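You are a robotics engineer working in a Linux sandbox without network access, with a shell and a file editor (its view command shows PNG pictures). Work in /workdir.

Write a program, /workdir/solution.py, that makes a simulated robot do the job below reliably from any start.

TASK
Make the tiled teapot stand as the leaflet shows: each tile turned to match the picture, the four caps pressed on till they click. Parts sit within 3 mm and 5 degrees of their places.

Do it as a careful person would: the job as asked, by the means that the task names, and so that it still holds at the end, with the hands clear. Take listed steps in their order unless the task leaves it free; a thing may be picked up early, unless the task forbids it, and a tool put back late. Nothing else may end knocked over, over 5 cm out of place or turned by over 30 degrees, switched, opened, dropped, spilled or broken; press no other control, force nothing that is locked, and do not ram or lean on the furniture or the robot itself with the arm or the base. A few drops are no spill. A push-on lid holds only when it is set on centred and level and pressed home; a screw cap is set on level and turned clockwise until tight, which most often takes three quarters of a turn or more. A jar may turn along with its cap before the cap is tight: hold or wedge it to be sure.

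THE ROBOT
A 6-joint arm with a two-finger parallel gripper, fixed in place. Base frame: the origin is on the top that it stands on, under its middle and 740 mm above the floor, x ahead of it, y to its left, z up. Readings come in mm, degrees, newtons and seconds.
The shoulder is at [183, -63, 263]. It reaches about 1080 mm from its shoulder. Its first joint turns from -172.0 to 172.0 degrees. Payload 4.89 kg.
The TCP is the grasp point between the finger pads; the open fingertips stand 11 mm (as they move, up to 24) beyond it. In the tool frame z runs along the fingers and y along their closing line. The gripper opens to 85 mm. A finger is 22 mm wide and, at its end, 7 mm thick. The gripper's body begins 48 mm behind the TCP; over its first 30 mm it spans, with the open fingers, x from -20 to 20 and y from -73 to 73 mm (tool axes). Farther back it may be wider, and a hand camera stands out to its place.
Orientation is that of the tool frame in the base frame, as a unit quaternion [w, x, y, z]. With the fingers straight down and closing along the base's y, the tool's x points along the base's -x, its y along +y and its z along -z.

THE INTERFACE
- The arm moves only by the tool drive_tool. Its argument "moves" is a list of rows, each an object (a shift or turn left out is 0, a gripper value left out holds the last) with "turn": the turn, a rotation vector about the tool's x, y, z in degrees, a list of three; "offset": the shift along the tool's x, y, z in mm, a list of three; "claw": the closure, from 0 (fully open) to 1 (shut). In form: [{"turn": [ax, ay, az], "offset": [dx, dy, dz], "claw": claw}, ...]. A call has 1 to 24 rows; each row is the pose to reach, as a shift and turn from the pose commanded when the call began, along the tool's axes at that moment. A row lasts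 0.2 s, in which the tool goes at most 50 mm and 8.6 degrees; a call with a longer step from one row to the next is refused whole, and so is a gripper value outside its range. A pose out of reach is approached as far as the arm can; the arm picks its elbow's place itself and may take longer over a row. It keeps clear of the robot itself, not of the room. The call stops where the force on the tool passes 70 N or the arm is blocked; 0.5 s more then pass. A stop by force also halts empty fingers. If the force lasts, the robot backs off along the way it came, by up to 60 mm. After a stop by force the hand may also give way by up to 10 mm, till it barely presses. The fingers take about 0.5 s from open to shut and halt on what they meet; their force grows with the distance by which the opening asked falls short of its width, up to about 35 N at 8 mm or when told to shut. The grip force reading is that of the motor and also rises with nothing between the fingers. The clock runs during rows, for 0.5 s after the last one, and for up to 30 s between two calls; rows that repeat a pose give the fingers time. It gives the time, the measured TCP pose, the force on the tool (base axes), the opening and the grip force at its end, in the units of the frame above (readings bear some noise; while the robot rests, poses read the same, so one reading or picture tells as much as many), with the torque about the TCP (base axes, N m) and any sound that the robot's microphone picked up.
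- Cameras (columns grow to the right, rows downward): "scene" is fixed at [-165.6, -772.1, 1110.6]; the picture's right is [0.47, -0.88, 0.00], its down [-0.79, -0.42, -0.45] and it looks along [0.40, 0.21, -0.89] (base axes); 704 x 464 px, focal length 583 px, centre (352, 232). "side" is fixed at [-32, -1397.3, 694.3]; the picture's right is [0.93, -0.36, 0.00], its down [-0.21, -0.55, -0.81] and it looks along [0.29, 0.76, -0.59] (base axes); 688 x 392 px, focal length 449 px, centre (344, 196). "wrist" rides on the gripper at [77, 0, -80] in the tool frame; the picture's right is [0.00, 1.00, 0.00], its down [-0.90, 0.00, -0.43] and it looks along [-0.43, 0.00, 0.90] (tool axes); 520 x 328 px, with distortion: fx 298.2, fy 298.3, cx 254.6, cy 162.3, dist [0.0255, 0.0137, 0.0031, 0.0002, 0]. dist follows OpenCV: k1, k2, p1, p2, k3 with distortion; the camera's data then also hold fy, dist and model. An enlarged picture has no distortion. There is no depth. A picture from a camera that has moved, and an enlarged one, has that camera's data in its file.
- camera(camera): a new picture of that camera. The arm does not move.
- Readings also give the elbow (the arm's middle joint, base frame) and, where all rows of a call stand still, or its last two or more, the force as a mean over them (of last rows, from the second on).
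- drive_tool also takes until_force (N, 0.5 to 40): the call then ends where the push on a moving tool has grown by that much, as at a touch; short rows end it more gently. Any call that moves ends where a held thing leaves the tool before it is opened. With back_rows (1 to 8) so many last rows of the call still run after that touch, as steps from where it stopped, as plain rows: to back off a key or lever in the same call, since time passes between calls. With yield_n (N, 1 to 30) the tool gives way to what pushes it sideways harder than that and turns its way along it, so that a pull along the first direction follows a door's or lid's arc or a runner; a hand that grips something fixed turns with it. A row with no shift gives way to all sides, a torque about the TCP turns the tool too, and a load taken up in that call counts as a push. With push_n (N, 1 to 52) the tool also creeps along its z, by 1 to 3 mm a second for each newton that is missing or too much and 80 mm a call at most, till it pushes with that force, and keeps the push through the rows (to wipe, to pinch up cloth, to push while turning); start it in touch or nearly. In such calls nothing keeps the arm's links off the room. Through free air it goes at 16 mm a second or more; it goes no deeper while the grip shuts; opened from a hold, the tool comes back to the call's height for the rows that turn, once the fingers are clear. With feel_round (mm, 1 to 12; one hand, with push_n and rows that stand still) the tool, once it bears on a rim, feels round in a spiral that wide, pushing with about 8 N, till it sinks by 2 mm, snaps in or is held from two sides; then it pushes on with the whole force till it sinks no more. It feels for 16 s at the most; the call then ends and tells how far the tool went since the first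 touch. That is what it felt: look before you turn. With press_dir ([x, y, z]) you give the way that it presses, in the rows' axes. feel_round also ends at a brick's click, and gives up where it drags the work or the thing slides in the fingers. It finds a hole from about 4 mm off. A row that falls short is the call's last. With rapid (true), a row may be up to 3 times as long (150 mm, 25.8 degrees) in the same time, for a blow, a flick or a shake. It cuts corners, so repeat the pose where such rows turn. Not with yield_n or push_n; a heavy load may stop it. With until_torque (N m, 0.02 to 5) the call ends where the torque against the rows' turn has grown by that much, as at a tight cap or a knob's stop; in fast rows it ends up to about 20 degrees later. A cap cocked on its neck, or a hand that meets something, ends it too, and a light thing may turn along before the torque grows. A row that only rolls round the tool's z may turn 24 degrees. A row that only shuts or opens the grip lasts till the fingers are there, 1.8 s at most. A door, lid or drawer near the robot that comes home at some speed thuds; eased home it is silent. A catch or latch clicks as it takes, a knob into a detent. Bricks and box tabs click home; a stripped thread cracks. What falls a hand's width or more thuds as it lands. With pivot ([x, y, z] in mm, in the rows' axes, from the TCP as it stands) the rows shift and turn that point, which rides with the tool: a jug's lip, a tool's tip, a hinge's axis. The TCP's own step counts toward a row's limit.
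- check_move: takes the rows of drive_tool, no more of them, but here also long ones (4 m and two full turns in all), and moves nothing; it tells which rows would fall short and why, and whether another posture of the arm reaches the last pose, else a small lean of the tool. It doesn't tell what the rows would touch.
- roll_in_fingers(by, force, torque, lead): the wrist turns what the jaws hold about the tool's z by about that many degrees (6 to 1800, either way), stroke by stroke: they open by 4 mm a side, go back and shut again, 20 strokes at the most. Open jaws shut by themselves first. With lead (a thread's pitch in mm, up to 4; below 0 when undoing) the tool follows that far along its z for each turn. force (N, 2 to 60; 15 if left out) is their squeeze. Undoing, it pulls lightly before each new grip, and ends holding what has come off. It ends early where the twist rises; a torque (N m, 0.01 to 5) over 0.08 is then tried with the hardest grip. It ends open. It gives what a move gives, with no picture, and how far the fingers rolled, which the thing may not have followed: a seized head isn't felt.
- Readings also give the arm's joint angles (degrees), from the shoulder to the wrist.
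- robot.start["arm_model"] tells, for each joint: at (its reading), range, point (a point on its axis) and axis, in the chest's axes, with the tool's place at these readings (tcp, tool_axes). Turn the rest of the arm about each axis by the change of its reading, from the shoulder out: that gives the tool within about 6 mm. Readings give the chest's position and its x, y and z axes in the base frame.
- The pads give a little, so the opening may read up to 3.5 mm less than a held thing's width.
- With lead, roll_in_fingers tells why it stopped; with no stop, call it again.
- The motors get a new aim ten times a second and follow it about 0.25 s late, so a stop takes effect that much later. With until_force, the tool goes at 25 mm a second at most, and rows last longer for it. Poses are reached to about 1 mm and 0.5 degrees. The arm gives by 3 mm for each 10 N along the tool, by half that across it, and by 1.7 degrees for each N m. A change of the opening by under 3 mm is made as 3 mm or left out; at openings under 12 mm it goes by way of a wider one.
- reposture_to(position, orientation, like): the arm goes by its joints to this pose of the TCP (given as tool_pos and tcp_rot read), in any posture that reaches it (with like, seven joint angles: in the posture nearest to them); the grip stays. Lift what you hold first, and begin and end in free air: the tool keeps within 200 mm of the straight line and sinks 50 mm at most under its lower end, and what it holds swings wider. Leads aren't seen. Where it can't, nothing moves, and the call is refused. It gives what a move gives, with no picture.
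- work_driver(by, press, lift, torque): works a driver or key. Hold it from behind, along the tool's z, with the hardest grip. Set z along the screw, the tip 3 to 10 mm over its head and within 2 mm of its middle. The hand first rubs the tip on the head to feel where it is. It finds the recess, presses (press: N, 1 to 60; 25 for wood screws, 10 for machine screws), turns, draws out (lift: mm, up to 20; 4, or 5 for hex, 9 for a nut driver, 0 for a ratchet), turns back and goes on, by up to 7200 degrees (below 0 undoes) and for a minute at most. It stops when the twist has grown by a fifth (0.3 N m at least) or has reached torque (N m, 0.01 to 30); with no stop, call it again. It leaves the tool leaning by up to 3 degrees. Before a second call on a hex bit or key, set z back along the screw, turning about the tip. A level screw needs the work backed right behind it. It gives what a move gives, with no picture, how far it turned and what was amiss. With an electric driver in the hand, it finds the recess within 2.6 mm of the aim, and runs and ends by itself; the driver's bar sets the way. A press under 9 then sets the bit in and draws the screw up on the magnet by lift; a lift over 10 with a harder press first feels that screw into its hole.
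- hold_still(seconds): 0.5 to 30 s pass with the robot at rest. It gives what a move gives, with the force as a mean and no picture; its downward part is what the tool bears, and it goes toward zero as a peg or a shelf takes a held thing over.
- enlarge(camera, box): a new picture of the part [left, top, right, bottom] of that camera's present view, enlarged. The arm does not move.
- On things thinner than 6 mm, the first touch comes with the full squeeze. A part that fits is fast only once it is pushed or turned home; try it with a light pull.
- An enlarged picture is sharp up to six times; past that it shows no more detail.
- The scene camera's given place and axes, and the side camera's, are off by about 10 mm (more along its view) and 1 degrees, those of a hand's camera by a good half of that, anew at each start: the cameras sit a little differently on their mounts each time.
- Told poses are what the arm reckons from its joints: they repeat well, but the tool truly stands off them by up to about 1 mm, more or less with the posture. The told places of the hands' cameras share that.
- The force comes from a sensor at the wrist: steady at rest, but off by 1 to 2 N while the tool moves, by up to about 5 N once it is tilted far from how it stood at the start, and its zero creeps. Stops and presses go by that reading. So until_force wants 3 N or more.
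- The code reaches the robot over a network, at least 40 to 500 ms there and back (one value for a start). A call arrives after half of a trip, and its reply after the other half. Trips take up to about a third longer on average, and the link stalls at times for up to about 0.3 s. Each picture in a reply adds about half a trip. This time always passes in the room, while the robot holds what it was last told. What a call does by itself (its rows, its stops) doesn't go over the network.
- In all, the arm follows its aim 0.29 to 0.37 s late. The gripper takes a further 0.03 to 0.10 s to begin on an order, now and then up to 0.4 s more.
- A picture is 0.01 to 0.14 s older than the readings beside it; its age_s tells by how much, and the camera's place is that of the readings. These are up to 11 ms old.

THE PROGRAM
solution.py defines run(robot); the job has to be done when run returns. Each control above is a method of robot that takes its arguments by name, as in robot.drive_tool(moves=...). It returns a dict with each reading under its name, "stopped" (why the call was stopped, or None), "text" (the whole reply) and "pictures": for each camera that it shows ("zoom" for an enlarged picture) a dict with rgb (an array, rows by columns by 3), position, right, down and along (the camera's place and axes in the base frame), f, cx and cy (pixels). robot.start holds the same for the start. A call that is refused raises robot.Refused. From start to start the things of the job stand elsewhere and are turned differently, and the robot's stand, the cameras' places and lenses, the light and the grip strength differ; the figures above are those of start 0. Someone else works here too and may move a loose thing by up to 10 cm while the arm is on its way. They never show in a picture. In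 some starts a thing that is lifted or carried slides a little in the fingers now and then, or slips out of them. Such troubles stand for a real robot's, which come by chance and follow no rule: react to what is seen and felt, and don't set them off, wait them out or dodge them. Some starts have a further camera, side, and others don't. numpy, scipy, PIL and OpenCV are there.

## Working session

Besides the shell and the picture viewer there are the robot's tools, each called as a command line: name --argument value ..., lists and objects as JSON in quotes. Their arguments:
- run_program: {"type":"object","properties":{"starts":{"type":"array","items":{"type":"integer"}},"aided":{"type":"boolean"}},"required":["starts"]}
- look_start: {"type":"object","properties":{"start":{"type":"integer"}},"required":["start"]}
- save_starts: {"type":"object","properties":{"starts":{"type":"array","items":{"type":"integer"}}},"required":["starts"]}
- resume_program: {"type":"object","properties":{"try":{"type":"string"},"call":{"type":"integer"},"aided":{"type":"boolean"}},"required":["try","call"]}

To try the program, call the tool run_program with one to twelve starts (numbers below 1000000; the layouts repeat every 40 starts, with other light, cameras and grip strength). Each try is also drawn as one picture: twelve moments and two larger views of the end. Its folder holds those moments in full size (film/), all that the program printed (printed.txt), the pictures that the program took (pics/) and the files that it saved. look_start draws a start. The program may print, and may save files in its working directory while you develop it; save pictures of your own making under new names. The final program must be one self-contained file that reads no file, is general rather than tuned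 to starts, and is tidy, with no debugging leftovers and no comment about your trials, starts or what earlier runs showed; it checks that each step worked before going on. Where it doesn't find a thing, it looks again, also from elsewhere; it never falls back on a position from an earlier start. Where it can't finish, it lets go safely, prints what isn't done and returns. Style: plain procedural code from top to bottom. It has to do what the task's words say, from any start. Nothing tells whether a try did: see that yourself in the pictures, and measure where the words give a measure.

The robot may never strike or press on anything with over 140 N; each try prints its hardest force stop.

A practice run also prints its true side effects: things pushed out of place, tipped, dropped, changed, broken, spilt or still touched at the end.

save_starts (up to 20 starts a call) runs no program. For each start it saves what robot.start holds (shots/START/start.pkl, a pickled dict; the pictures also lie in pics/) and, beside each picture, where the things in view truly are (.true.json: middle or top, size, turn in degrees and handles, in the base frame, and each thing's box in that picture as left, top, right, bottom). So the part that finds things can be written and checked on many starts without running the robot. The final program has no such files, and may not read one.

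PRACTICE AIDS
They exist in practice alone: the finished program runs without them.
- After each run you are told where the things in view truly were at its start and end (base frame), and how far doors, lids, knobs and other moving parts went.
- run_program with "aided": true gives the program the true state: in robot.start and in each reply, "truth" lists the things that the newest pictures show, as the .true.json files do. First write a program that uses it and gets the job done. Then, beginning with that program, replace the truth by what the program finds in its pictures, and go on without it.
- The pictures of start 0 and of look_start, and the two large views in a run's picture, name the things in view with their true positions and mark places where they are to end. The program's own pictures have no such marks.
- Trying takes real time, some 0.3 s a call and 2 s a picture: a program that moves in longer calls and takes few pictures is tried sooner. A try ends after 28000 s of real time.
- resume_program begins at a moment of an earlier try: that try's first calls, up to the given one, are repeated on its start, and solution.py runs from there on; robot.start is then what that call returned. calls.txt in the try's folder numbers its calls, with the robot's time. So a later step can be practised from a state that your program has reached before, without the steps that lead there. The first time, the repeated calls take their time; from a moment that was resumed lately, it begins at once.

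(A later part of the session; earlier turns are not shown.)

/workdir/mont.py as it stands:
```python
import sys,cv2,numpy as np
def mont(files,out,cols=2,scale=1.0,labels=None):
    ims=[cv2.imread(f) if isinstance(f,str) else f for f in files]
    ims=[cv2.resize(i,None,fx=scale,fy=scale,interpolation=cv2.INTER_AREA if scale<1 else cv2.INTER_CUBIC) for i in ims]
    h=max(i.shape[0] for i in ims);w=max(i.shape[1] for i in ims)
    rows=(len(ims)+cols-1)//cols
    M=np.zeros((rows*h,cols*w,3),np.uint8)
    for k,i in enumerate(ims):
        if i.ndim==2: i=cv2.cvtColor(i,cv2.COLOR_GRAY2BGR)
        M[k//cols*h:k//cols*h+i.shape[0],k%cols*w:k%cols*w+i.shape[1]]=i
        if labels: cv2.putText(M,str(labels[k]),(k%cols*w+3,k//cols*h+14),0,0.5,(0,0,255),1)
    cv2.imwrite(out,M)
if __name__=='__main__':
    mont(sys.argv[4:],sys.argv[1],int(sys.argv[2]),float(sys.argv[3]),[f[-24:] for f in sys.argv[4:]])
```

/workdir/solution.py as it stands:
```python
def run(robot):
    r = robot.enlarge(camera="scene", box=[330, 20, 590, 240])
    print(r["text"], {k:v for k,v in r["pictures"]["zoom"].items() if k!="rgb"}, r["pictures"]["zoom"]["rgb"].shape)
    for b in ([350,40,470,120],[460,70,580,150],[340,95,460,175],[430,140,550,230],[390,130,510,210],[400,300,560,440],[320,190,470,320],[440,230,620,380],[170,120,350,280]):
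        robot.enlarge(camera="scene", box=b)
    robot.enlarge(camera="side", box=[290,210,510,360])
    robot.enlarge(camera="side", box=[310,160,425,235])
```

View /workdir/tmp/b.png

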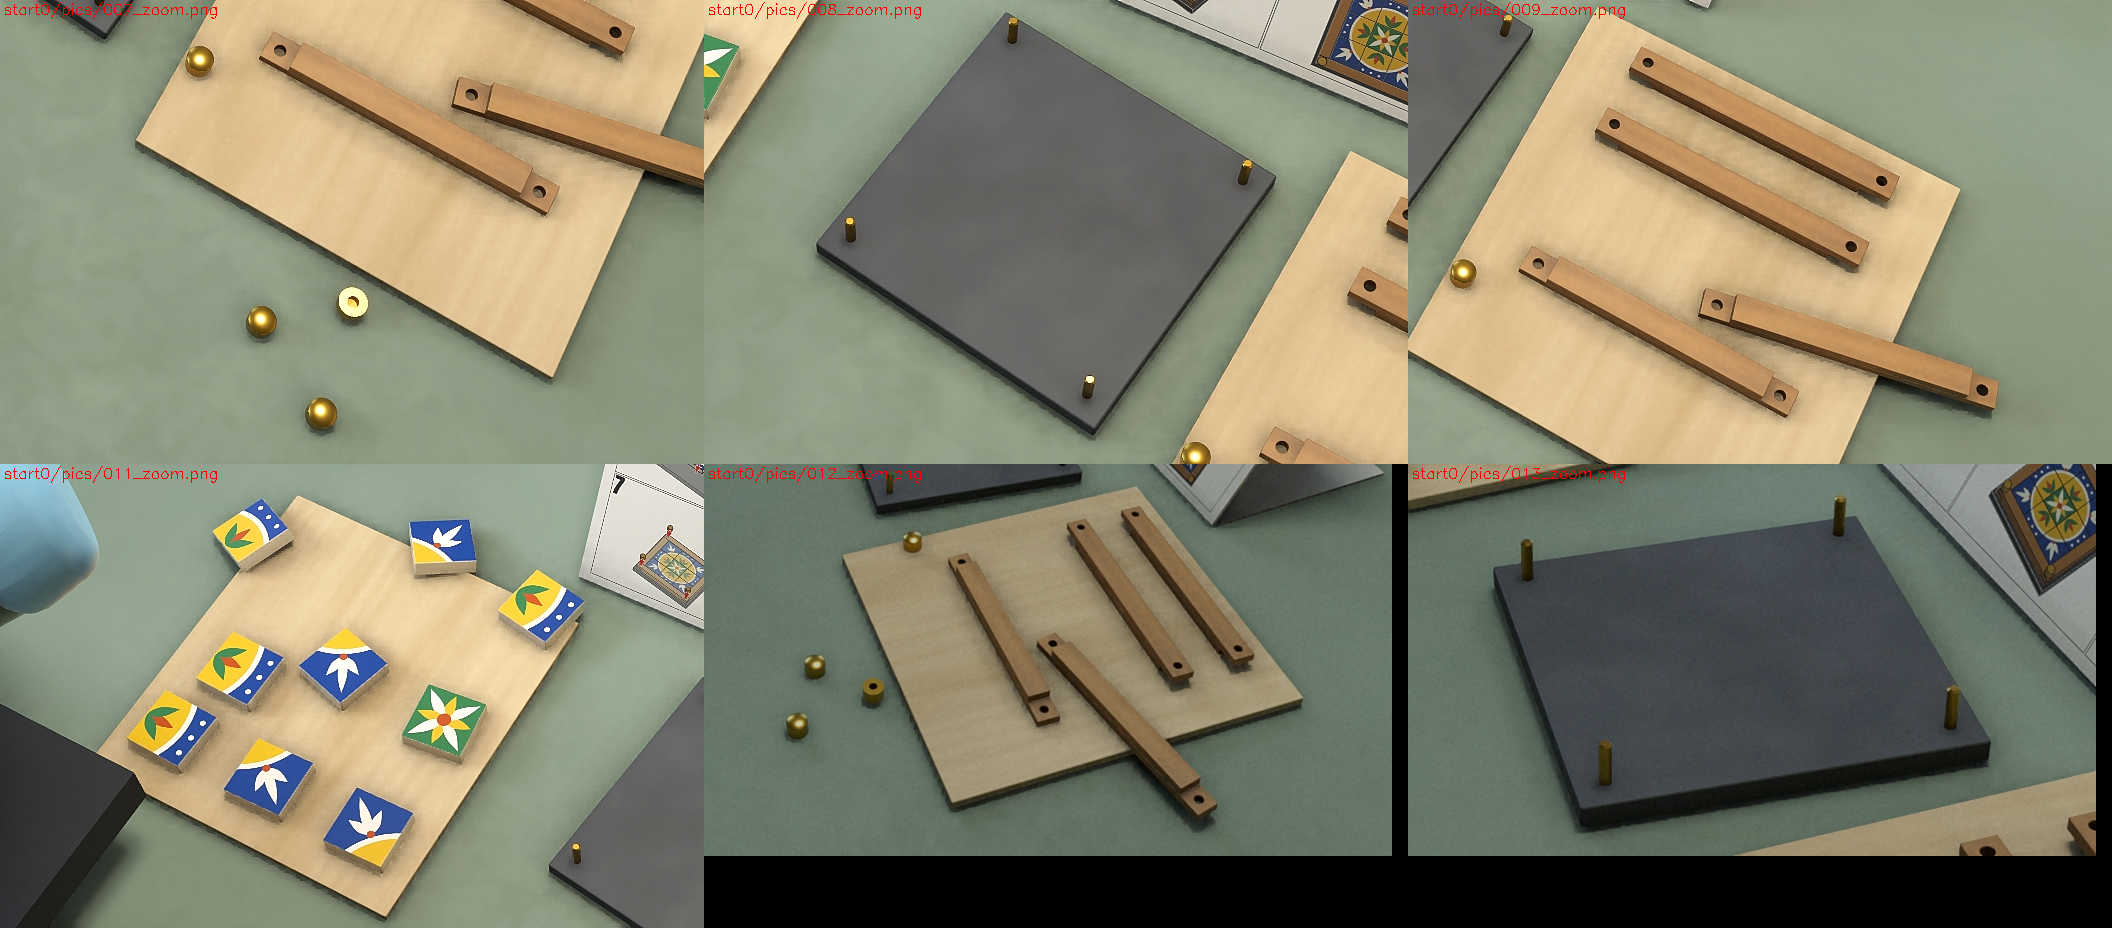

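```bash
cd /workdir; cat > survey.py <<'E'
import json,glob,pickle,numpy as np
def things(s):
    out=[]
    for f in glob.glob(f'shots/{s}/pics/*.true.json'):
        for t in json.load(open(f))['things']:
            if not any(t['name']==o['name'] and t['centre']==o['centre'] for o in out): out.append(t)
    return out
if __name__=='__main__':
  for s in range(20):
    d=pickle.load(open(f'shots/{s}/start.pkl','rb'))
    T=things(s)
    print(s,'tool',d['tool_pos'],'J',[round(j) for j in d['joint angles']],list(d['pictures']), [p['rgb'].shape[:2] for p in d['pictures'].values()],d['pictures']['wrist']['f'])
    from collections import Counter
    print('   ',dict(Counter(t['name'].split()[-1] for t in T)),[(t['centre'],t['yaw'],t['size']) for t in T if 'base' in t['name']])
    print('   ',[(t['name'],[int(c) for c in t['centre']],t['tilt']) for t in T if t['tilt'] not in(0,) and not (t['tilt']==180 and 'rail' in t['name'])], set(tuple(t['size']) for t in T if 'base' not in t['name']),[t['tilt'] for t in T if 'rail' in t['name']])
E
python3 survey.py; python3 mont.py tmp/a.png 3 1 shots/{10,11,12,13,14,15,16,17,18,19}/pics/000_scene.png
```

```text
0 tool [-176.0, -755.5, 372.4] J [-117, 43, 0, 41, 84, 90, -117] ['scene', 'wrist', 'side'] [(464, 704), (328, 520), (392, 688)] 298.2
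    {'base': 1, 'tile': 9, 'rail': 4, 'cap': 2} [([341.0, -581.0, 18.0], -98.0, [194.0, 194.0, 36.0])]
    [('corner tile', [459, -262, 14], 13), ('border tile', [397, -124, 14], 15)] {(182.0, 18.0, 14.0), (48.0, 48.0, 13.0), (16.0, 16.0, 12.0)} [0, 0, 180, 180]
1 tool [39.7, -470.2, 295.9] J [-109, -2, 0, 114, 112, 90, -109] ['scene', 'wrist', 'side'] [(464, 704), (328, 520), (392, 688)] 298.2
    {'base': 1, 'tile': 9, 'rail': 4, 'cap': 2} [([347.0, -564.0, 18.0], -105.0, [194.0, 194.0, 36.0])]
    [('corner tile', [461, -243, 13], 13), ('border tile', [421, -125, 15], 15)] {(182.0, 18.0, 14.0), (48.0, 48.0, 13.0), (16.0, 16.0, 12.0)} [0, 0, 180, 180]
2 tool [338.5, -463.6, 356.6] J [-73, 6, 0, 97, 103, 90, -73] ['scene', 'wrist', 'side'] [(464, 704), (328, 520), (392, 688)] 298.2
    {'base': 1, 'tile': 9, 'rail': 4, 'cap': 2} [([344.0, -537.0, 18.0], -92.0, [194.0, 194.0, 36.0])]
    [('border tile', [426, -393, 15], 19)] {(182.0, 18.0, 14.0), (48.0, 48.0, 13.0), (16.0, 16.0, 12.0)} [0, 0, 180, 180]
3 tool [422.6, -427.0, 337.3] J [-64, 9, 0, 96, 105, 90, -64] ['scene', 'wrist', 'side'] [(464, 704), (328, 520), (392, 688)] 298.2
    {'base': 1, 'tile': 9, 'rail': 4, 'cap': 2} [([296.0, -555.0, 18.0], 77.0, [194.0, 194.0, 36.0])]
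    [] {(182.0, 18.0, 14.0), (48.0, 48.0, 13.0), (16.0, 16.0, 12.0)} [0, 0, 180, 180]
4 tool [332.9, -351.5, 312.7] J [-70, -6, 0, 116, 110, 90, -70] ['scene', 'wrist', 'side'] [(464, 704), (328, 520), (392, 688)] 298.2
    {'base': 1, 'tile': 9, 'rail': 4, 'cap': 2} [([347.0, -540.0, 18.0], -98.0, [194.0, 194.0, 36.0])]
    [('corner tile', [458, -155, 13], 17)] {(182.0, 18.0, 14.0), (48.0, 48.0, 13.0), (16.0, 16.0, 12.0)} [0, 0, 180, 180]
5 tool [517.8, -115.7, 304.6] J [-31, -2, 0, 113, 111, 90, -31] ['scene', 'wrist', 'side'] [(464, 704), (328, 520), (392, 688)] 298.2
    {'base': 1, 'tile': 9, 'rail': 4, 'cap': 2} [([412.0, 89.0, 18.0], -38.0, [194.0, 194.0, 36.0])]
    [('border tile', [91, 344, 13], 16)] {(182.0, 18.0, 14.0), (48.0, 48.0, 13.0), (16.0, 16.0, 12.0)} [0, 0, 180, 180]
6 tool [548.9, -233.8, 329.5] J [-40, 7, 0, 100, 107, 90, -40] ['scene', 'wrist', 'side'] [(464, 704), (328, 520), (392, 688)] 298.2
    {'base': 1, 'tile': 9, 'rail': 4, 'cap': 2} [([291.0, -573.0, 18.0], -90.0, [194.0, 194.0, 36.0])]
    [('flower tile', [265, -398, 14], 13), ('border tile', [406, -179, 14], 14)] {(182.0, 18.0, 14.0), (48.0, 48.0, 13.0), (16.0, 16.0, 12.0)} [0, 0, 180, 180]
7 tool [636.9, 20.1, 332.9] J [-12, 11, 0, 94, 106, 90, -11] ['scene', 'wrist', 'side'] [(464, 704), (328, 520), (392, 688)] 298.2
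    {'base': 1, 'tile': 9, 'rail': 4, 'cap': 2} [([409.0, 25.0, 18.0], -46.0, [194.0, 194.0, 36.0])]
    [('corner tile', [297, 351, 14], 14), ('border tile', [331, 189, 13], 13)] {(182.0, 18.0, 14.0), (48.0, 48.0, 13.0), (16.0, 16.0, 12.0)} [0, 0, 180, 180]
8 tool [390.7, -281.7, 311.0] J [-58, -8, 0, 117, 110, 90, -58] ['scene', 'wrist', 'side'] [(464, 704), (328, 520), (392, 688)] 298.2
    {'base': 1, 'tile': 9, 'rail': 4, 'cap': 2} [([276.0, -556.0, 18.0], 89.0, [194.0, 194.0, 36.0])]
    [('flower tile', [308, -706, 15], 15), ('corner cap', [440, -348, 10], 39)] {(182.0, 18.0, 14.0), (48.0, 48.0, 13.0), (16.0, 16.0, 12.0)} [0, 0, 180, 180]
9 tool [89.8, -429.6, 349.7] J [-104, -10, 0, 113, 103, 90, -104] ['scene', 'wrist', 'side'] [(464, 704), (328, 520), (392, 688)] 298.2
    {'base': 1, 'tile': 9, 'rail': 4, 'cap': 2} [([296.0, -566.0, 18.0], -80.0, [194.0, 194.0, 36.0])]
    [('border tile', [455, -326, 14], 17), ('frame rail', [207, -699, 9], 90)] {(182.0, 18.0, 14.0), (48.0, 48.0, 13.0), (16.0, 16.0, 12.0)} [90, 0, 180, 180]
10 tool [127.4, -588.4, 341.5] J [-97, 13, 0, 91, 104, 90, -96] ['scene', 'wrist', 'side'] [(464, 704), (328, 520), (392, 688)] 298.2
    {'base': 1, 'tile': 9, 'rail': 4, 'cap': 2} [([341.0, -518.0, 18.0], -79.0, [194.0, 194.0, 36.0])]
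    [('flower tile', [254, -347, 14], 15)] {(182.0, 18.0, 14.0), (48.0, 48.0, 13.0), (16.0, 16.0, 12.0)} [0, 0, 180, 180]
11 tool [326.8, 349.4, 295.3] J [35, -6, 0, 118, 112, 90, 35] ['scene', 'wrist', 'side'] [(464, 704), (328, 520), (392, 688)] 298.2
    {'base': 1, 'tile': 9, 'rail': 4, 'cap': 2} [([406.0, 56.0, 18.0], -46.0, [194.0, 194.0, 36.0])]
    [('flower tile', [316, 185, 15], 15), ('corner tile', [289, 360, 13], 15), ('border tile', [98, 347, 14], 15), ('border tile', [374, 240, 14], 16), ('border tile', [174, 428, 13], 13)] {(182.0, 18.0, 14.0), (48.0, 48.0, 13.0), (16.0, 16.0, 12.0)} [0, 0, 180, 180]
12 tool [235.8, -399.5, 358.1] J [-84, -9, 0, 111, 102, 90, -84] ['scene', 'wrist', 'side'] [(464, 704), (328, 520), (392, 688)] 298.2
    {'base': 1, 'tile': 9, 'rail': 4, 'cap': 2} [([316.0, -491.0, 18.0], -102.0, [194.0, 194.0, 36.0])]
    [] {(182.0, 18.0, 14.0), (48.0, 48.0, 13.0), (16.0, 16.0, 12.0)} [0, 0, 180, 180]
13 tool [394.4, -180.1, 352.0] J [-49, -18, 0, 118, 101, 90, -49] ['scene', 'wrist', 'side'] [(464, 704), (328, 520), (392, 688)] 298.2
    {'base': 1, 'tile': 9, 'rail': 4, 'cap': 2} [([285.0, -522.0, 18.0], -95.0, [194.0, 194.0, 36.0])]
    [('border tile', [454, -388, 14], 18), ('border tile', [456, -169, 14], 14)] {(182.0, 18.0, 14.0), (48.0, 48.0, 13.0), (16.0, 16.0, 12.0)} [0, 0, 180, 180]
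14 tool [118.7, -454.2, 288.7] J [-100, -3, 0, 116, 114, 90, -100] ['scene', 'wrist', 'side'] [(464, 704), (328, 520), (392, 688)] 298.2
    {'base': 1, 'tile': 9, 'rail': 4, 'cap': 2} [([322.0, -557.0, 18.0], -62.0, [194.0, 194.0, 36.0])]
    [('border tile', [460, -158, 13], 14)] {(182.0, 18.0, 14.0), (48.0, 48.0, 13.0), (16.0, 16.0, 12.0)} [0, 0, 180, 180]
15 tool [542.5, -252.8, 391.8] J [-42, 5, 0, 92, 98, 90, -42] ['scene', 'wrist', 'side'] [(464, 704), (328, 520), (392, 688)] 298.2
    {'base': 1, 'tile': 9, 'rail': 4, 'cap': 2} [([531.0, -271.0, 18.0], -57.0, [194.0, 194.0, 36.0])]
    [('border tile', [427, -140, 13], 13), ('border tile', [503, -61, 14], 14), ('border tile', [304, 135, 13], 15), ('corner tile', [328, -227, 15], 23), ('frame rail', [813, -564, 16], 5), ('corner cap', [672, -603, 6], 180)] {(182.0, 18.0, 14.0), (48.0, 48.0, 13.0), (16.0, 16.0, 12.0)} [5, 0, 180, 180]
16 tool [367.4, -447.6, 358.6] J [-70, 6, 0, 97, 102, 90, -70] ['scene', 'wrist', 'side'] [(464, 704), (328, 520), (392, 688)] 298.2
    {'base': 1, 'tile': 9, 'rail': 4, 'cap': 2} [([330.0, -537.0, 18.0], -86.0, [194.0, 194.0, 36.0])]
    [] {(182.0, 18.0, 14.0), (48.0, 48.0, 13.0), (16.0, 16.0, 12.0)} [0, 0, 180, 180]
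17 tool [343.7, 338.7, 373.6] J [32, -9, 0, 109, 100, 90, 32] ['scene', 'wrist', 'side'] [(464, 704), (328, 520), (392, 688)] 298.2
    {'base': 1, 'tile': 9, 'rail': 4, 'cap': 2} [([329.0, 74.0, 18.0], -50.0, [194.0, 194.0, 36.0])]
    [('border tile', [98, 489, 14], 16)] {(182.0, 18.0, 14.0), (48.0, 48.0, 13.0), (16.0, 16.0, 12.0)} [0, 0, 180, 180]
18 tool [124.6, -511.8, 327.8] J [-98, 3, 0, 104, 107, 90, -98] ['scene', 'wrist', 'side'] [(464, 704), (328, 520), (392, 688)] 298.2
    {'base': 1, 'tile': 9, 'rail': 4, 'cap': 2} [([345.0, -550.0, 18.0], -92.0, [194.0, 194.0, 36.0])]
    [('corner tile', [457, -256, 15], 21), ('border tile', [309, -136, 14], 16)] {(182.0, 18.0, 14.0), (48.0, 48.0, 13.0), (16.0, 16.0, 12.0)} [0, 0, 180, 180]
19 tool [-15.0, -515.6, 395.7] J [-113, 2, 0, 95, 97, 90, -113] ['scene', 'wrist', 'side'] [(464, 704), (328, 520), (392, 688)] 298.2
    {'base': 1, 'tile': 9, 'rail': 4, 'cap': 2} [([342.0, -571.0, 18.0], -103.0, [194.0, 194.0, 36.0])]
    [('corner tile', [456, -248, 14], 17)] {(182.0, 18.0, 14.0), (48.0, 48.0, 13.0), (16.0, 16.0, 12.0)} [0, 0, 180, 180]
```

View /workdir/tmp/a.png

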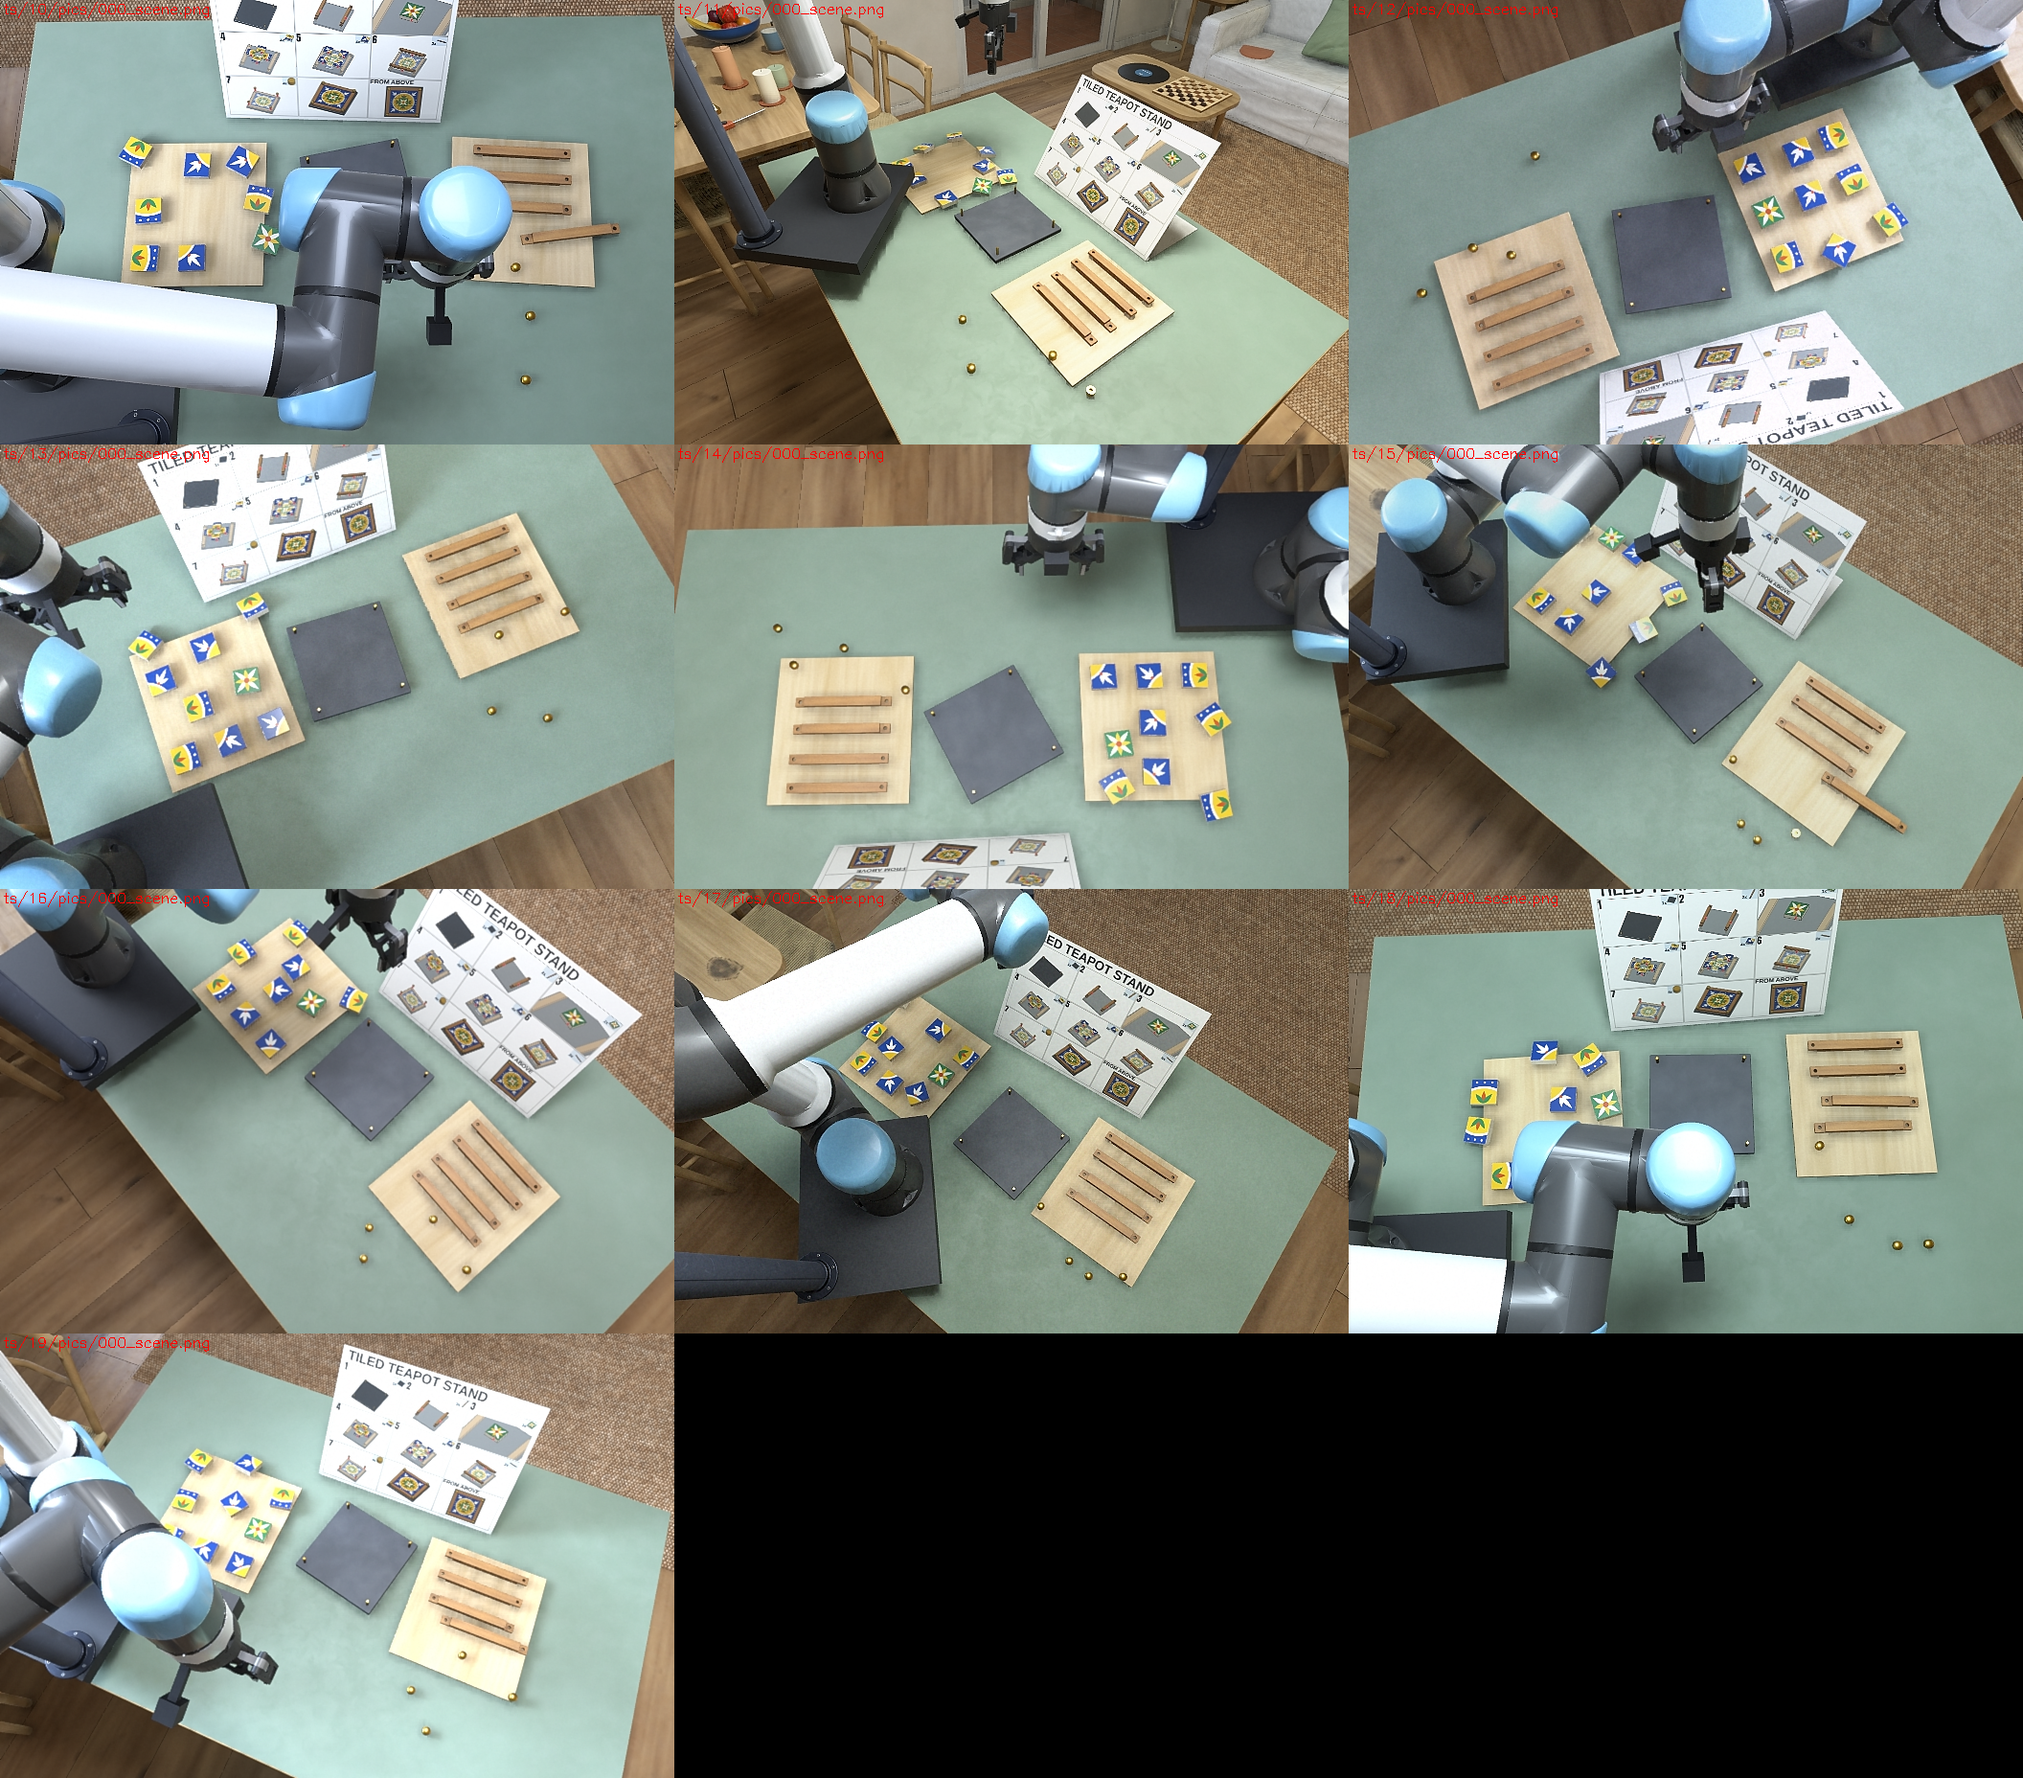

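```bash
cd /workdir; python3 - <<'E'
import pickle,numpy as np
from scipy.spatial.transform import Rotation as Ro
for s in range(20):
    d=pickle.load(open(f'shots/{s}/start.pkl','rb'))
    q=d['tcp_rot'];R=Ro.from_quat(q[1:]+q[:1]).as_matrix();w=d['pictures']['wrist'];sc=d['pictures']['scene']
    print(s,(R.T@(w['position']-d['tool_pos'])).round(1),(R.T@w['along']).round(3),w['cx'],w['cy'],w['dist'][0],d['arm_model']['point'][0],d['chest position'],(sc['position']-sc['along']*sc['position'][2]/sc['along'][2]).round()[:2],sc['f'], d['arm_model']['range'][0],d['arm_model']['range'][6])
E
cat > lib0.py <<'E'
import time, pickle
import numpy as np, cv2
from scipy.spatial.transform import Rotation as Ro
def pose_of(r):
    q=r["tcp_rot"]; T=np.eye(4); T[:3,:3]=Ro.from_quat([q[1],q[2],q[3],q[0]]).as_matrix(); T[:3,3]=r["tool_pos"]; return T
def down(x,y,z,yaw,pitch=0,roll=0):
    "yaw: heading of tool x (camera side)"
    T=np.eye(4); T[:3,:3]=(Ro.from_euler('z',yaw,degrees=True)*Ro.from_euler('x',180,degrees=True)*Ro.from_euler('y',pitch,degrees=True)*Ro.from_euler('x',roll,degrees=True)).as_matrix(); T[:3,3]=x,y,z; return T
class S: pass
def go(robot,T,claw=None,step=45,turn=8,**kw):
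    C=pose_of(S.r); D=np.linalg.inv(C)@T
    rv=Ro.from_matrix(D[:3,:3]).as_rotvec(degrees=True)
    n=int(max(1,np.ceil(np.linalg.norm(D[:3,3])/step),np.ceil(np.linalg.norm(rv)/turn)))
    rows=[dict(turn=(rv*k/n).tolist(),offset=(D[:3,3]*k/n).tolist(),**({} if claw is None else {"claw":claw})) for k in range(1,min(n,24)+1)]
    t=time.time()
    S.r=robot.drive_tool(moves=rows,**kw)
    E=np.linalg.inv(T)@pose_of(S.r)
    print("go",T[:3,3].round(1),"err",(pose_of(S.r)[:3,3]-T[:3,3]).round(2),Ro.from_matrix(E[:3,:3]).as_rotvec(degrees=True).round(2),S.r["stopped"],S.r["ft_force"],S.r["grip_width"],"t",S.r["time_s"],round(time.time()-t,1))
    if n>24: go(robot,T,claw,step,turn,**kw)
    return S.r
E
cat lib0.py > solution.py; cat >> solution.py <<'E'
def run(robot):
    S.r=robot.start
    print([a for a in dir(robot) if not a.startswith('_')])
    shots=[]
    def shot(box=None):
        t=time.time()
        r=robot.camera(camera="wrist") if box is None else robot.enlarge(camera="wrist",box=box)
        p=dict(list(r["pictures"].values())[0]); p["T"]=pose_of(S.r); p["truth"]=r.get("truth"); shots.append(p)
        print("shot",len(shots)-1,r["text"][:150],p["rgb"].shape,p["f"],p["cx"],p["cy"],p["position"],round(time.time()-t,1),list(r))
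    r=go(robot,down(330,-581,250,180))
    print(r["text"], list(r), type(r["pictures"]), list(r["pictures"]))
    shot(); shot([0,0,520,328])
    go(robot,down(330,-581,250,180))
    go(robot,down(330,-581,250,180))
    go(robot,down(330,-581,120,172)); shot([0,0,520,328])
    go(robot,down(320,-660,70,172)); shot([0,0,520,328]); shot([200,0,320,76])
    go(robot,down(320,-660,70,172))
    go(robot,down(320.3,-660,70,172))
    go(robot,down(320.3,-660.3,70,172))
    go(robot,down(268,-841,80,87)); shot([0,0,520,328]); shot([200,0,320,76])
    go(robot,down(376,-836,80,87)); shot([0,0,520,328]); shot([200,0,320,76])
    go(robot,down(140,-850,70,180)); shot([0,0,520,328]); shot([160,60,360,186])
    go(robot,down(100,-863,50,180,-35)); shot([0,0,520,328]); shot([200,210,320,286])
    go(robot,down(320,-260,150,180)); shot([0,0,520,328])
    go(robot,down(321,-348,80,186)); shot([0,0,520,328])
    go(robot,down(321,-348,80,186),claw=0.42); shot([0,0,520,328])
    go(robot,down(321,-348,80,186),claw=0.8); shot([0,0,520,328])
    go(robot,down(321,-348,80,186),claw=1); shot([0,0,520,328])
    go(robot,down(341,-581,70,180))
    r=go(robot,down(341,-581,20,180),until_force=4); print(r["text"])
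    go(robot,down(341,-581,70,180))
    go(robot,down(150,-581,70,180))
    r=go(robot,down(150,-581,10,180),until_force=4,step=3); print(r["text"])
    go(robot,down(150,-581,70,180))
    pickle.dump(shots,open("shots.pkl","wb"))
E
```

```text
0 [ 75.9  -0.2 -77.9] [-0.43  -0.002  0.903] 254.6 162.3 0.0255 [60.0, 0.0, 0.0] [-0.2, -0.0, 262.9] [ 328. -508.] 583.0 [-170.0, 170.0] [-175.0, 175.0]
1 [ 76.   -0.1 -77.9] [-0.431 -0.001  0.902] 254.6 162.3 0.0255 [60.0, 0.0, 0.0] [-0.0, -0.1, 263.0] [ 289. -494.] 637.4 [-170.0, 170.0] [-175.0, 175.0]
2 [ 75.9  -0.1 -77.7] [-0.431 -0.     0.902] 254.6 162.3 0.0255 [60.0, 0.0, 0.0] [-0.1, -0.1, 263.0] [ 248. -496.] 619.6 [-170.0, 170.0] [-175.0, 175.0]
3 [ 75.7  -0.1 -77.8] [-0.429 -0.001  0.903] 254.6 162.3 0.0255 [60.0, 0.0, 0.0] [-0.1, -0.0, 262.9] [ 334. -557.] 430.8 [-170.0, 170.0] [-175.0, 175.0]
4 [ 76.   -0.5 -77.7] [-0.431  0.003  0.902] 254.6 162.3 0.0255 [60.0, 0.0, 0.0] [-0.0, -0.1, 263.0] [ 345. -532.] 637.4 [-170.0, 170.0] [-175.0, 175.0]
5 [ 76.3  -0.3 -78. ] [-0.43  -0.002  0.903] 254.6 162.3 0.0255 [60.0, 0.0, 0.0] [0.0, 0.0, 263.0] [322.  12.] 434.1 [-170.0, 170.0] [-175.0, 175.0]
6 [ 76.1  -0.2 -77.4] [-0.429  0.002  0.903] 254.6 162.3 0.0255 [60.0, 0.0, 0.0] [0.0, -0.1, 263.0] [ 318. -488.] 454.6 [-170.0, 170.0] [-175.0, 175.0]
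7 [ 76.2   0.  -77.7] [-0.43   0.001  0.903] 254.6 162.3 0.0255 [60.0, 0.0, 0.0] [-0.0, 0.0, 263.0] [431.  73.] 447.6 [-170.0, 170.0] [-175.0, 175.0]
8 [ 75.8   0.1 -78. ] [-0.43  -0.     0.903] 254.6 162.3 0.0255 [60.0, 0.0, 0.0] [-0.0, 0.0, 263.1] [ 285. -602.] 632.1 [-170.0, 170.0] [-175.0, 175.0]
9 [ 75.9  -0.2 -77.9] [-0.43   0.001  0.903] 254.6 162.3 0.0255 [60.0, 0.0, 0.0] [0.0, 0.2, 263.0] [ 315. -542.] 617.8 [-170.0, 170.0] [-175.0, 175.0]
10 [ 76.1  -0.2 -78. ] [-0.429 -0.001  0.903] 254.6 162.3 0.0255 [60.0, 0.0, 0.0] [-0.1, 0.1, 262.9] [ 297. -483.] 636.7 [-170.0, 170.0] [-175.0, 175.0]
11 [ 76.   -0.1 -77.7] [-0.429  0.     0.903] 254.6 162.3 0.0255 [60.0, 0.0, 0.0] [0.2, 0.2, 263.0] [412.  69.] 461.5 [-170.0, 170.0] [-175.0, 175.0]
12 [ 75.7  -0.2 -78.2] [-0.43  -0.001  0.903] 254.6 162.3 0.0255 [60.0, 0.0, 0.0] [0.0, -0.1, 263.0] [ 254. -442.] 630.0 [-170.0, 170.0] [-175.0, 175.0]
13 [ 76.1  -0.2 -78. ] [-0.43   0.001  0.903] 254.6 162.3 0.0255 [60.0, 0.0, 0.0] [0.2, 0.0, 263.1] [ 290. -499.] 589.4 [-170.0, 170.0] [-175.0, 175.0]
14 [ 76.   -0.1 -78.1] [-0.43  -0.003  0.903] 254.6 162.3 0.0255 [60.0, 0.0, 0.0] [0.1, 0.2, 263.2] [ 215. -503.] 637.4 [-170.0, 170.0] [-175.0, 175.0]
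15 [ 75.9  -0.1 -77.9] [-0.43   0.001  0.903] 254.6 162.3 0.0255 [60.0, 0.0, 0.0] [-0.1, -0.2, 263.0] [ 511. -239.] 579.9 [-170.0, 170.0] [-175.0, 175.0]
16 [ 76.3  -0.2 -77.8] [-0.431  0.     0.902] 254.6 162.3 0.0255 [60.0, 0.0, 0.0] [-0.1, 0.0, 262.9] [ 237. -517.] 542.8 [-170.0, 170.0] [-175.0, 175.0]
17 [ 76.   -0.2 -77.7] [-0.431  0.001  0.902] 254.6 162.3 0.0255 [60.0, 0.0, 0.0] [-0.0, -0.1, 263.0] [335. 171.] 485.7 [-170.0, 170.0] [-175.0, 175.0]
18 [ 76.  -0. -78.] [-0.431 -0.002  0.902] 254.6 162.3 0.0255 [60.0, 0.0, 0.0] [0.1, 0.1, 263.0] [ 337. -505.] 637.4 [-170.0, 170.0] [-175.0, 175.0]
19 [ 76.   -0.4 -78. ] [-0.43   0.001  0.903] 254.6 162.3 0.0255 [60.0, 0.0, 0.0] [0.0, -0.2, 263.0] [ 323. -531.] 539.1 [-170.0, 170.0] [-175.0, 175.0]
```

run_program --starts '[0]' --aided true

```text
start 0: the program ran to its end; ended at 62 s after 41 calls; force stops 0; side effects: none; picture: runs/003_start0/film.png
truly, at the start (base frame, mm): slate base middle [341.0, -581.0, 18.0], turned -98.0 degrees; flower tile middle [321.0, -348.0, 16.0], turned -174.0 degrees; border tile middle [220.0, -174.0, 16.0], turned -2.0 degrees; corner tile middle [459.0, -262.0, 14.0], turned 127.0 degrees; border tile middle [287.0, -189.0, 16.0], turned -1.0 degrees; corner tile middle [220.0, -260.0, 16.0], turned 2.0 degrees; border tile middle [443.0, -361.0, 16.0], turned -10.0 degrees; corner tile middle [326.0, -256.0, 16.0], turned -15.0 degrees; border tile middle [397.0, -124.0, 14.0], turned 64.0 degrees; corner tile middle [220.0, -346.0, 16.0], turned -178.0 degrees; frame rail middle [268.0, -841.0, 16.0], turned -93.0 degrees; frame rail middle [313.0, -949.0, 16.0], turned -81.0 degrees; frame rail middle [376.0, -846.0, 16.0], turned -93.0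 degrees; frame rail middle [428.0, -849.0, 16.0], turned -93.0 degrees; corner cap middle [243.0, -720.0, 15.0], turned -6.0 degrees; corner cap middle [94.0, -863.0, 6.0], turned -66.0 degrees
truly, at the end (base frame, mm): slate base middle [341.0, -581.0, 18.0], turned -98.0 degrees; flower tile middle [321.0, -348.0, 16.0], turned -174.0 degrees; border tile middle [220.0, -174.0, 16.0], turned -2.0 degrees; corner tile middle [459.0, -262.0, 14.0], turned 127.0 degrees; border tile middle [287.0, -189.0, 16.0], turned -1.0 degrees; corner tile middle [220.0, -260.0, 16.0], turned 2.0 degrees; border tile middle [443.0, -361.0, 16.0], turned -10.0 degrees; corner tile middle [326.0, -256.0, 16.0], turned -15.0 degrees; border tile middle [397.0, -124.0, 14.0], turned 64.0 degrees; corner tile middle [220.0, -346.0, 16.0], turned -178.0 degrees; frame rail middle [268.0, -841.0, 16.0], turned -93.0 degrees; frame rail middle [313.0, -949.0, 16.0], turned -81.0 degrees; frame rail middle [376.0, -846.0, 16.0], turned -93.0 degrees; frame rail middle [428.0, -849.0, 16.0], turned -93.0 degrees; corner cap middle [243.0, -720.0, 15.0], turned -6.0 degrees; corner cap middle [94.0, -863.0, 6.0], turned -66.0 degrees
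 of its own (327, 520, 3) 300.4 257.5 162.7 [ 245.1 -356.5  158. ] 0.5 ['stopped', 'text', '1.01 times; it has an f, cx and cy of its own', 'truth', 'pictures']
go [ 321. -348.   80.] err [ 0.1  0.4 -0.7] [-0.01  0.23  0.16] None [-0.1, 0.3, -0.1] 0.0 t 45.8 0.9
shot 17 1.01 times; it has an f, cx and cy of its own (327, 520, 3) 300.4 257.5 162.7 [ 245.7 -355.5  157.3] 0.6 ['stopped', 'text', '1.01 times; it has an f, cx and cy of its own', 'truth', 'pictures']
go [ 341. -581.   70.] err [-0.5 -0.6  0.6] [ 0.23 -0.11  0.11] None [0.1, 0.3, -0.4] 0.0 t 48.9 1.9
go [ 341. -581.   20.] err [ 0.3  0.4 17.7] [ 0.   -0.    0.11] stopped in row 2: the force on the tool changed by as much as was asked; the commanded pose now lies on the row's line, as far along as the tool got [0.1, 0.4, 1.7] 0.0 t 51.7 2.2
time_s: 51.7
tool_pos: [341.3, -580.6, 37.7]
tcp_rot: [0.0, 0.001, 1.0, 0.0]
ft_force: [0.1, 0.4, 1.7]
wrist_torque: [0.04, 0.05, 0.01]
grip_width: 0.0
grasp_force: 26.4
joint angles: [-76.2, 41.4, 0.0, 99.0, 140.5, 90.0, -76.1]
elbow: [134.0, -271.0, 582.1]
joints allow a turn about the tool's z of: [250.0, -90.0]
chest position: [-0.2, -0.0, 262.9]
chest axes: [[1.0, 0.0, 0.0], [0.0, 1.0, 0.0], [0.0, 0.0, 1.0]]
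stopped in row 2: the force on the tool changed by as much as was asked; the commanded pose now lies on the row's line, as far along as the tool got
go [ 341. -581.   70.] err [0.3 0.2 0.3] [ 0.11 -0.11  0.11] None [0.3, -0.1, -0.6] 0.0 t 53.1 1.2
go [ 150. -581.   70.] err [-0.5 -1.8 -0.6] [-0.11 -0.34 -0.34] None [0.8, -0.1, -0.6] 0.0 t 55.1 1.5
go [ 150. -581.   10.] err [-0.5  0.3 14. ] [-0.11  0.23 -0.11] stopped in row 18: the force on the tool changed by as much as was asked; the commanded pose now lies on the row's line, as far along as the tool got [-0.2, 0.3, 1.1] 0.0 t 59.6 3.4
time_s: 59.6
tool_pos: [149.5, -580.7, 24.0]
tcp_rot: [-0.002, -0.001, 1.0, 0.001]
ft_force: [-0.2, 0.3, 1.1]
wrist_torque: [-0.02, -0.04, 0.0]
grip_width: 0.0
grasp_force: 26.8
joint angles: [-94.3, 38.2, 0.0, 109.4, 147.6, 90.2, -94.4]
elbow: [47.1, -262.0, 597.1]
joints allow a turn about the tool's z of: [270.0, -80.0]
chest position: [-0.2, -0.0, 262.9]
chest axes: [[1.0, 0.0, 0.0], [0.0, 1.0, 0.0], [0.0, 0.0, 1.0]]
stopped in row 18: the force on the tool changed by as much as was asked; the commanded pose now lies on the row's line, as far along as the tool got
go [ 150. -581.   70.] err [-0.3 -0.8 -1. ] [-0.11  0.23 -0.11] None [0.2, 0.3, -0.2] 0.0 t 61.9 1.7
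```

```bash
cd /workdir; D=runs/003_start0; grep -v '^shot' $D/printed.txt | head -42 | cut -c1-330; grep '^shot' $D/printed.txt | head -6 | cut -c1-140; ls $D $D/pics | head -30; cat > shotmont.py <<'E'
import pickle,sys
from mont import mont
S=pickle.load(open(sys.argv[1],'rb')); idx=eval(sys.argv[2])
mont([S[i]['rgb'][:,:,::-1].copy() for i in idx],sys.argv[3],int(sys.argv[4]),float(sys.argv[5]),list(idx))
E
python3 shotmont.py $D/shots.pkl 'range(1,17)' tmp/a.png 4 1
```

```text
['Refused', 'start']
go [ 330. -581.  250.] err [-487.4 -168.2  117.9] [ 0.  0. -0.] None [0.0, 0.1, -0.2] 85.1 t 1.1 0.8
time_s: 1.1
tool_pos: [-157.4, -749.2, 367.9]
tcp_rot: [0.0, 0.0, 1.0, 0.0]
ft_force: [0.0, 0.1, -0.2]
wrist_torque: [-0.01, 0.01, 0.0]
grip_width: 85.1
grasp_force: 0.1
joint angles: [-116.1, 40.7, 0.0, 45.7, 86.4, 90.0, -116.0]
elbow: [-56.1, -252.1, 585.1]
out of reach, approached as far as the arm can: row 1 (row 1: the arm would meet the robot's body; short by 22.0 mm and 0.0 degrees)
joints allow a turn about the tool's z of: [290.0, -60.0]
chest position: [-0.2, -0.0, 262.9]
chest axes: [[1.0, 0.0, 0.0], [0.0, 1.0, 0.0], [0.0, 0.0, 1.0]] ['stopped', 'text', 'time_s', 'tool_pos', 'tcp_rot', 'ft_force', 'wrist_torque', 'grip_width', 'grasp_force', 'joint angles', 'elbow', 'out of reach, approached as far as the arm can', "joints allow a turn about the tool's z of", 'chest position', 'chest axes', 'tru
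go [ 330. -581.  250.] err [-487.4 -168.2  117.9] [ 0.  0. -0.] None [-0.1, 0.0, 0.0] 85.1 t 3.6 1.0
go [ 330. -581.  250.] err [-487.5 -168.2  117.9] [ 0.  0. -0.] None [0.0, -0.1, -0.1] 85.1 t 4.9 0.8
go [ 330. -581.  120.] err [-487.5 -168.2  247.9] [ 0.  0. -8.] None [0.0, 0.0, -0.2] 85.1 t 6.2 0.9
go [ 320. -660.   70.] err [-475.1  -88.9  297. ] [ 0.  0. -8.] None [-0.8, -0.5, 0.1] 85.1 t 8.1 1.0
go [ 320. -660.   70.] err [-475.1  -88.9  296.9] [ 0.  0. -8.] None [-0.5, -0.2, 0.3] 85.1 t 10.6 1.0
go [ 320.3 -660.    70. ] err [-475.4  -88.9  297. ] [ 0.  0. -8.] None [-0.5, -0.3, -0.1] 85.1 t 11.9 0.9
go [ 320.3 -660.3   70. ] err [-475.4  -88.6  297. ] [ 0.  0. -8.] None [-0.8, -0.3, 0.0] 85.1 t 13.1 1.0
go [ 268. -841.   80.] err [-1.2 -0.8 -0.1] [ 0.09  0.24 -0.  ] None [0.1, 0.1, -0.1] 85.1 t 17.5 2.6
go [ 376. -836.   80.] err [0.2 0.8 0. ] [-0.   -0.16 -0.  ] None [0.1, 0.2, -0.1] 85.1 t 20.4 1.1
go [ 140. -850.   70.] err [-0.4 -1.1 -0.5] [ 0.   -0.23 -0.  ] None [1.0, 0.2, -0.2] 85.1 t 25.2 2.2
go [ 100. -863.   50.] err [1.  0.9 0.1] [ 0.18  0.09 -0.18] None [1.1, 1.3, 0.5] 85.1 t 29.4 1.8
go [ 320. -260.  150.] err [ 1.2 -1.5  1.9] [-0.11 -0.23  0.34] None [0.2, 0.1, 0.1] 85.1 t 35.6 3.1
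go [ 321. -348.   80.] err [1.2 0.8 0.2] [-0.01  0.23 -0.31] None [-0.1, 0.2, 0.5] 85.1 t 38.8 1.5
go [ 321. -348.   80.] err [-1.   0.   0.3] [-0.01  0.23  0.16] None [0.6, 0.1, 0.2] 49.3 t 41.4 1.2
go [ 321. -348.   80.] err [0.  0.3 0.3] [-0.22 -0.24 -0.31] None [0.2, -0.1, 0.0] 17.2 t 43.9 1.1
go [ 321. -348.   80.] err [ 0.1  0.4 -0.7] [-0.01  0.23  0.16] None [-0.1, 0.3, -0.1] 0.0 t 45.8 0.9
go [ 341. -581.   70.] err [-0.5 -0.6  0.6] [ 0.23 -0.11  0.11] None [0.1, 0.3, -0.4] 0.0 t 48.9 1.9
go [ 341. -581.   20.] err [ 0.3  0.4 17.7] [ 0.   -0.    0.11] stopped in row 2: the force on the tool changed by as much as was asked; the commanded pose now lies on the row's line, as far along as the tool got [0.1, 0.4, 1.7] 0.0 t 51.7 2.2
time_s: 51.7
tool_pos: [341.3, -580.6, 37.7]
tcp_rot: [0.0, 0.001, 1.0, 0.0]
ft_force: [0.1, 0.4, 1.7]
wrist_torque: [0.04, 0.05, 0.01]
grip_width: 0.0
grasp_force: 26.4
joint angles: [-76.2, 41.4, 0.0, 99.0, 140.5, 90.0, -76.1]
elbow: [134.0, -271.0, 582.1]
shot 0 taken (328, 520, 3) 298.2 254.6 162.3 [-233.5 -749.2  445.7] 0.6 ['stopped', 'text', 'taken', 'truth', 'pictures']
shot 1 1.01 times; it has an f, cx and cy of its own (327, 520, 3) 300.4 257.5 162.7 [-233.4 -749.2  445.6] 0.6 ['stopped', 'text', '1.01 ti
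shot 2 1.01 times; it has an f, cx and cy of its own (327, 520, 3) 300.4 257.5 162.7 [-233.4 -749.2  445.7] 0.7 ['stopped', 'text', '1.01 ti
shot 3 1.01 times; it has an f, cx and cy of its own (327, 520, 3) 300.4 257.5 162.7 [-231.3 -749.1  444.5] 0.6 ['stopped', 'text', '1.01 ti
shot 4 4.34 times; it has an f, cx and cy of its own (327, 520, 3) 1294.9 236.5 701.7 [-231.3 -749.1  444.5] 0.6 ['stopped', 'text', '4.34 t
shot 5 1.01 times; it has an f, cx and cy of its own (327, 520, 3) 300.4 257.5 162.7 [ 270.7 -766.2  157.8] 0.7 ['stopped', 'text', '1.01 ti
runs/003_start0:
calls.txt
film
film.png
pics
printed.txt
shots.pkl
solution.py

runs/003_start0/pics:
000_scene.json
000_scene.png
000_side.json
000_side.png
000_wrist.json
000_wrist.png
002_wrist.json
002_wrist.png
003_zoom.json
003_zoom.png
008_zoom.json
008_zoom.png
010_zoom.json
010_zoom.png
011_zoom.json
011_zoom.png
018_zoom.json
018_zoom.png
019_zoom.json
019_zoom.png
```

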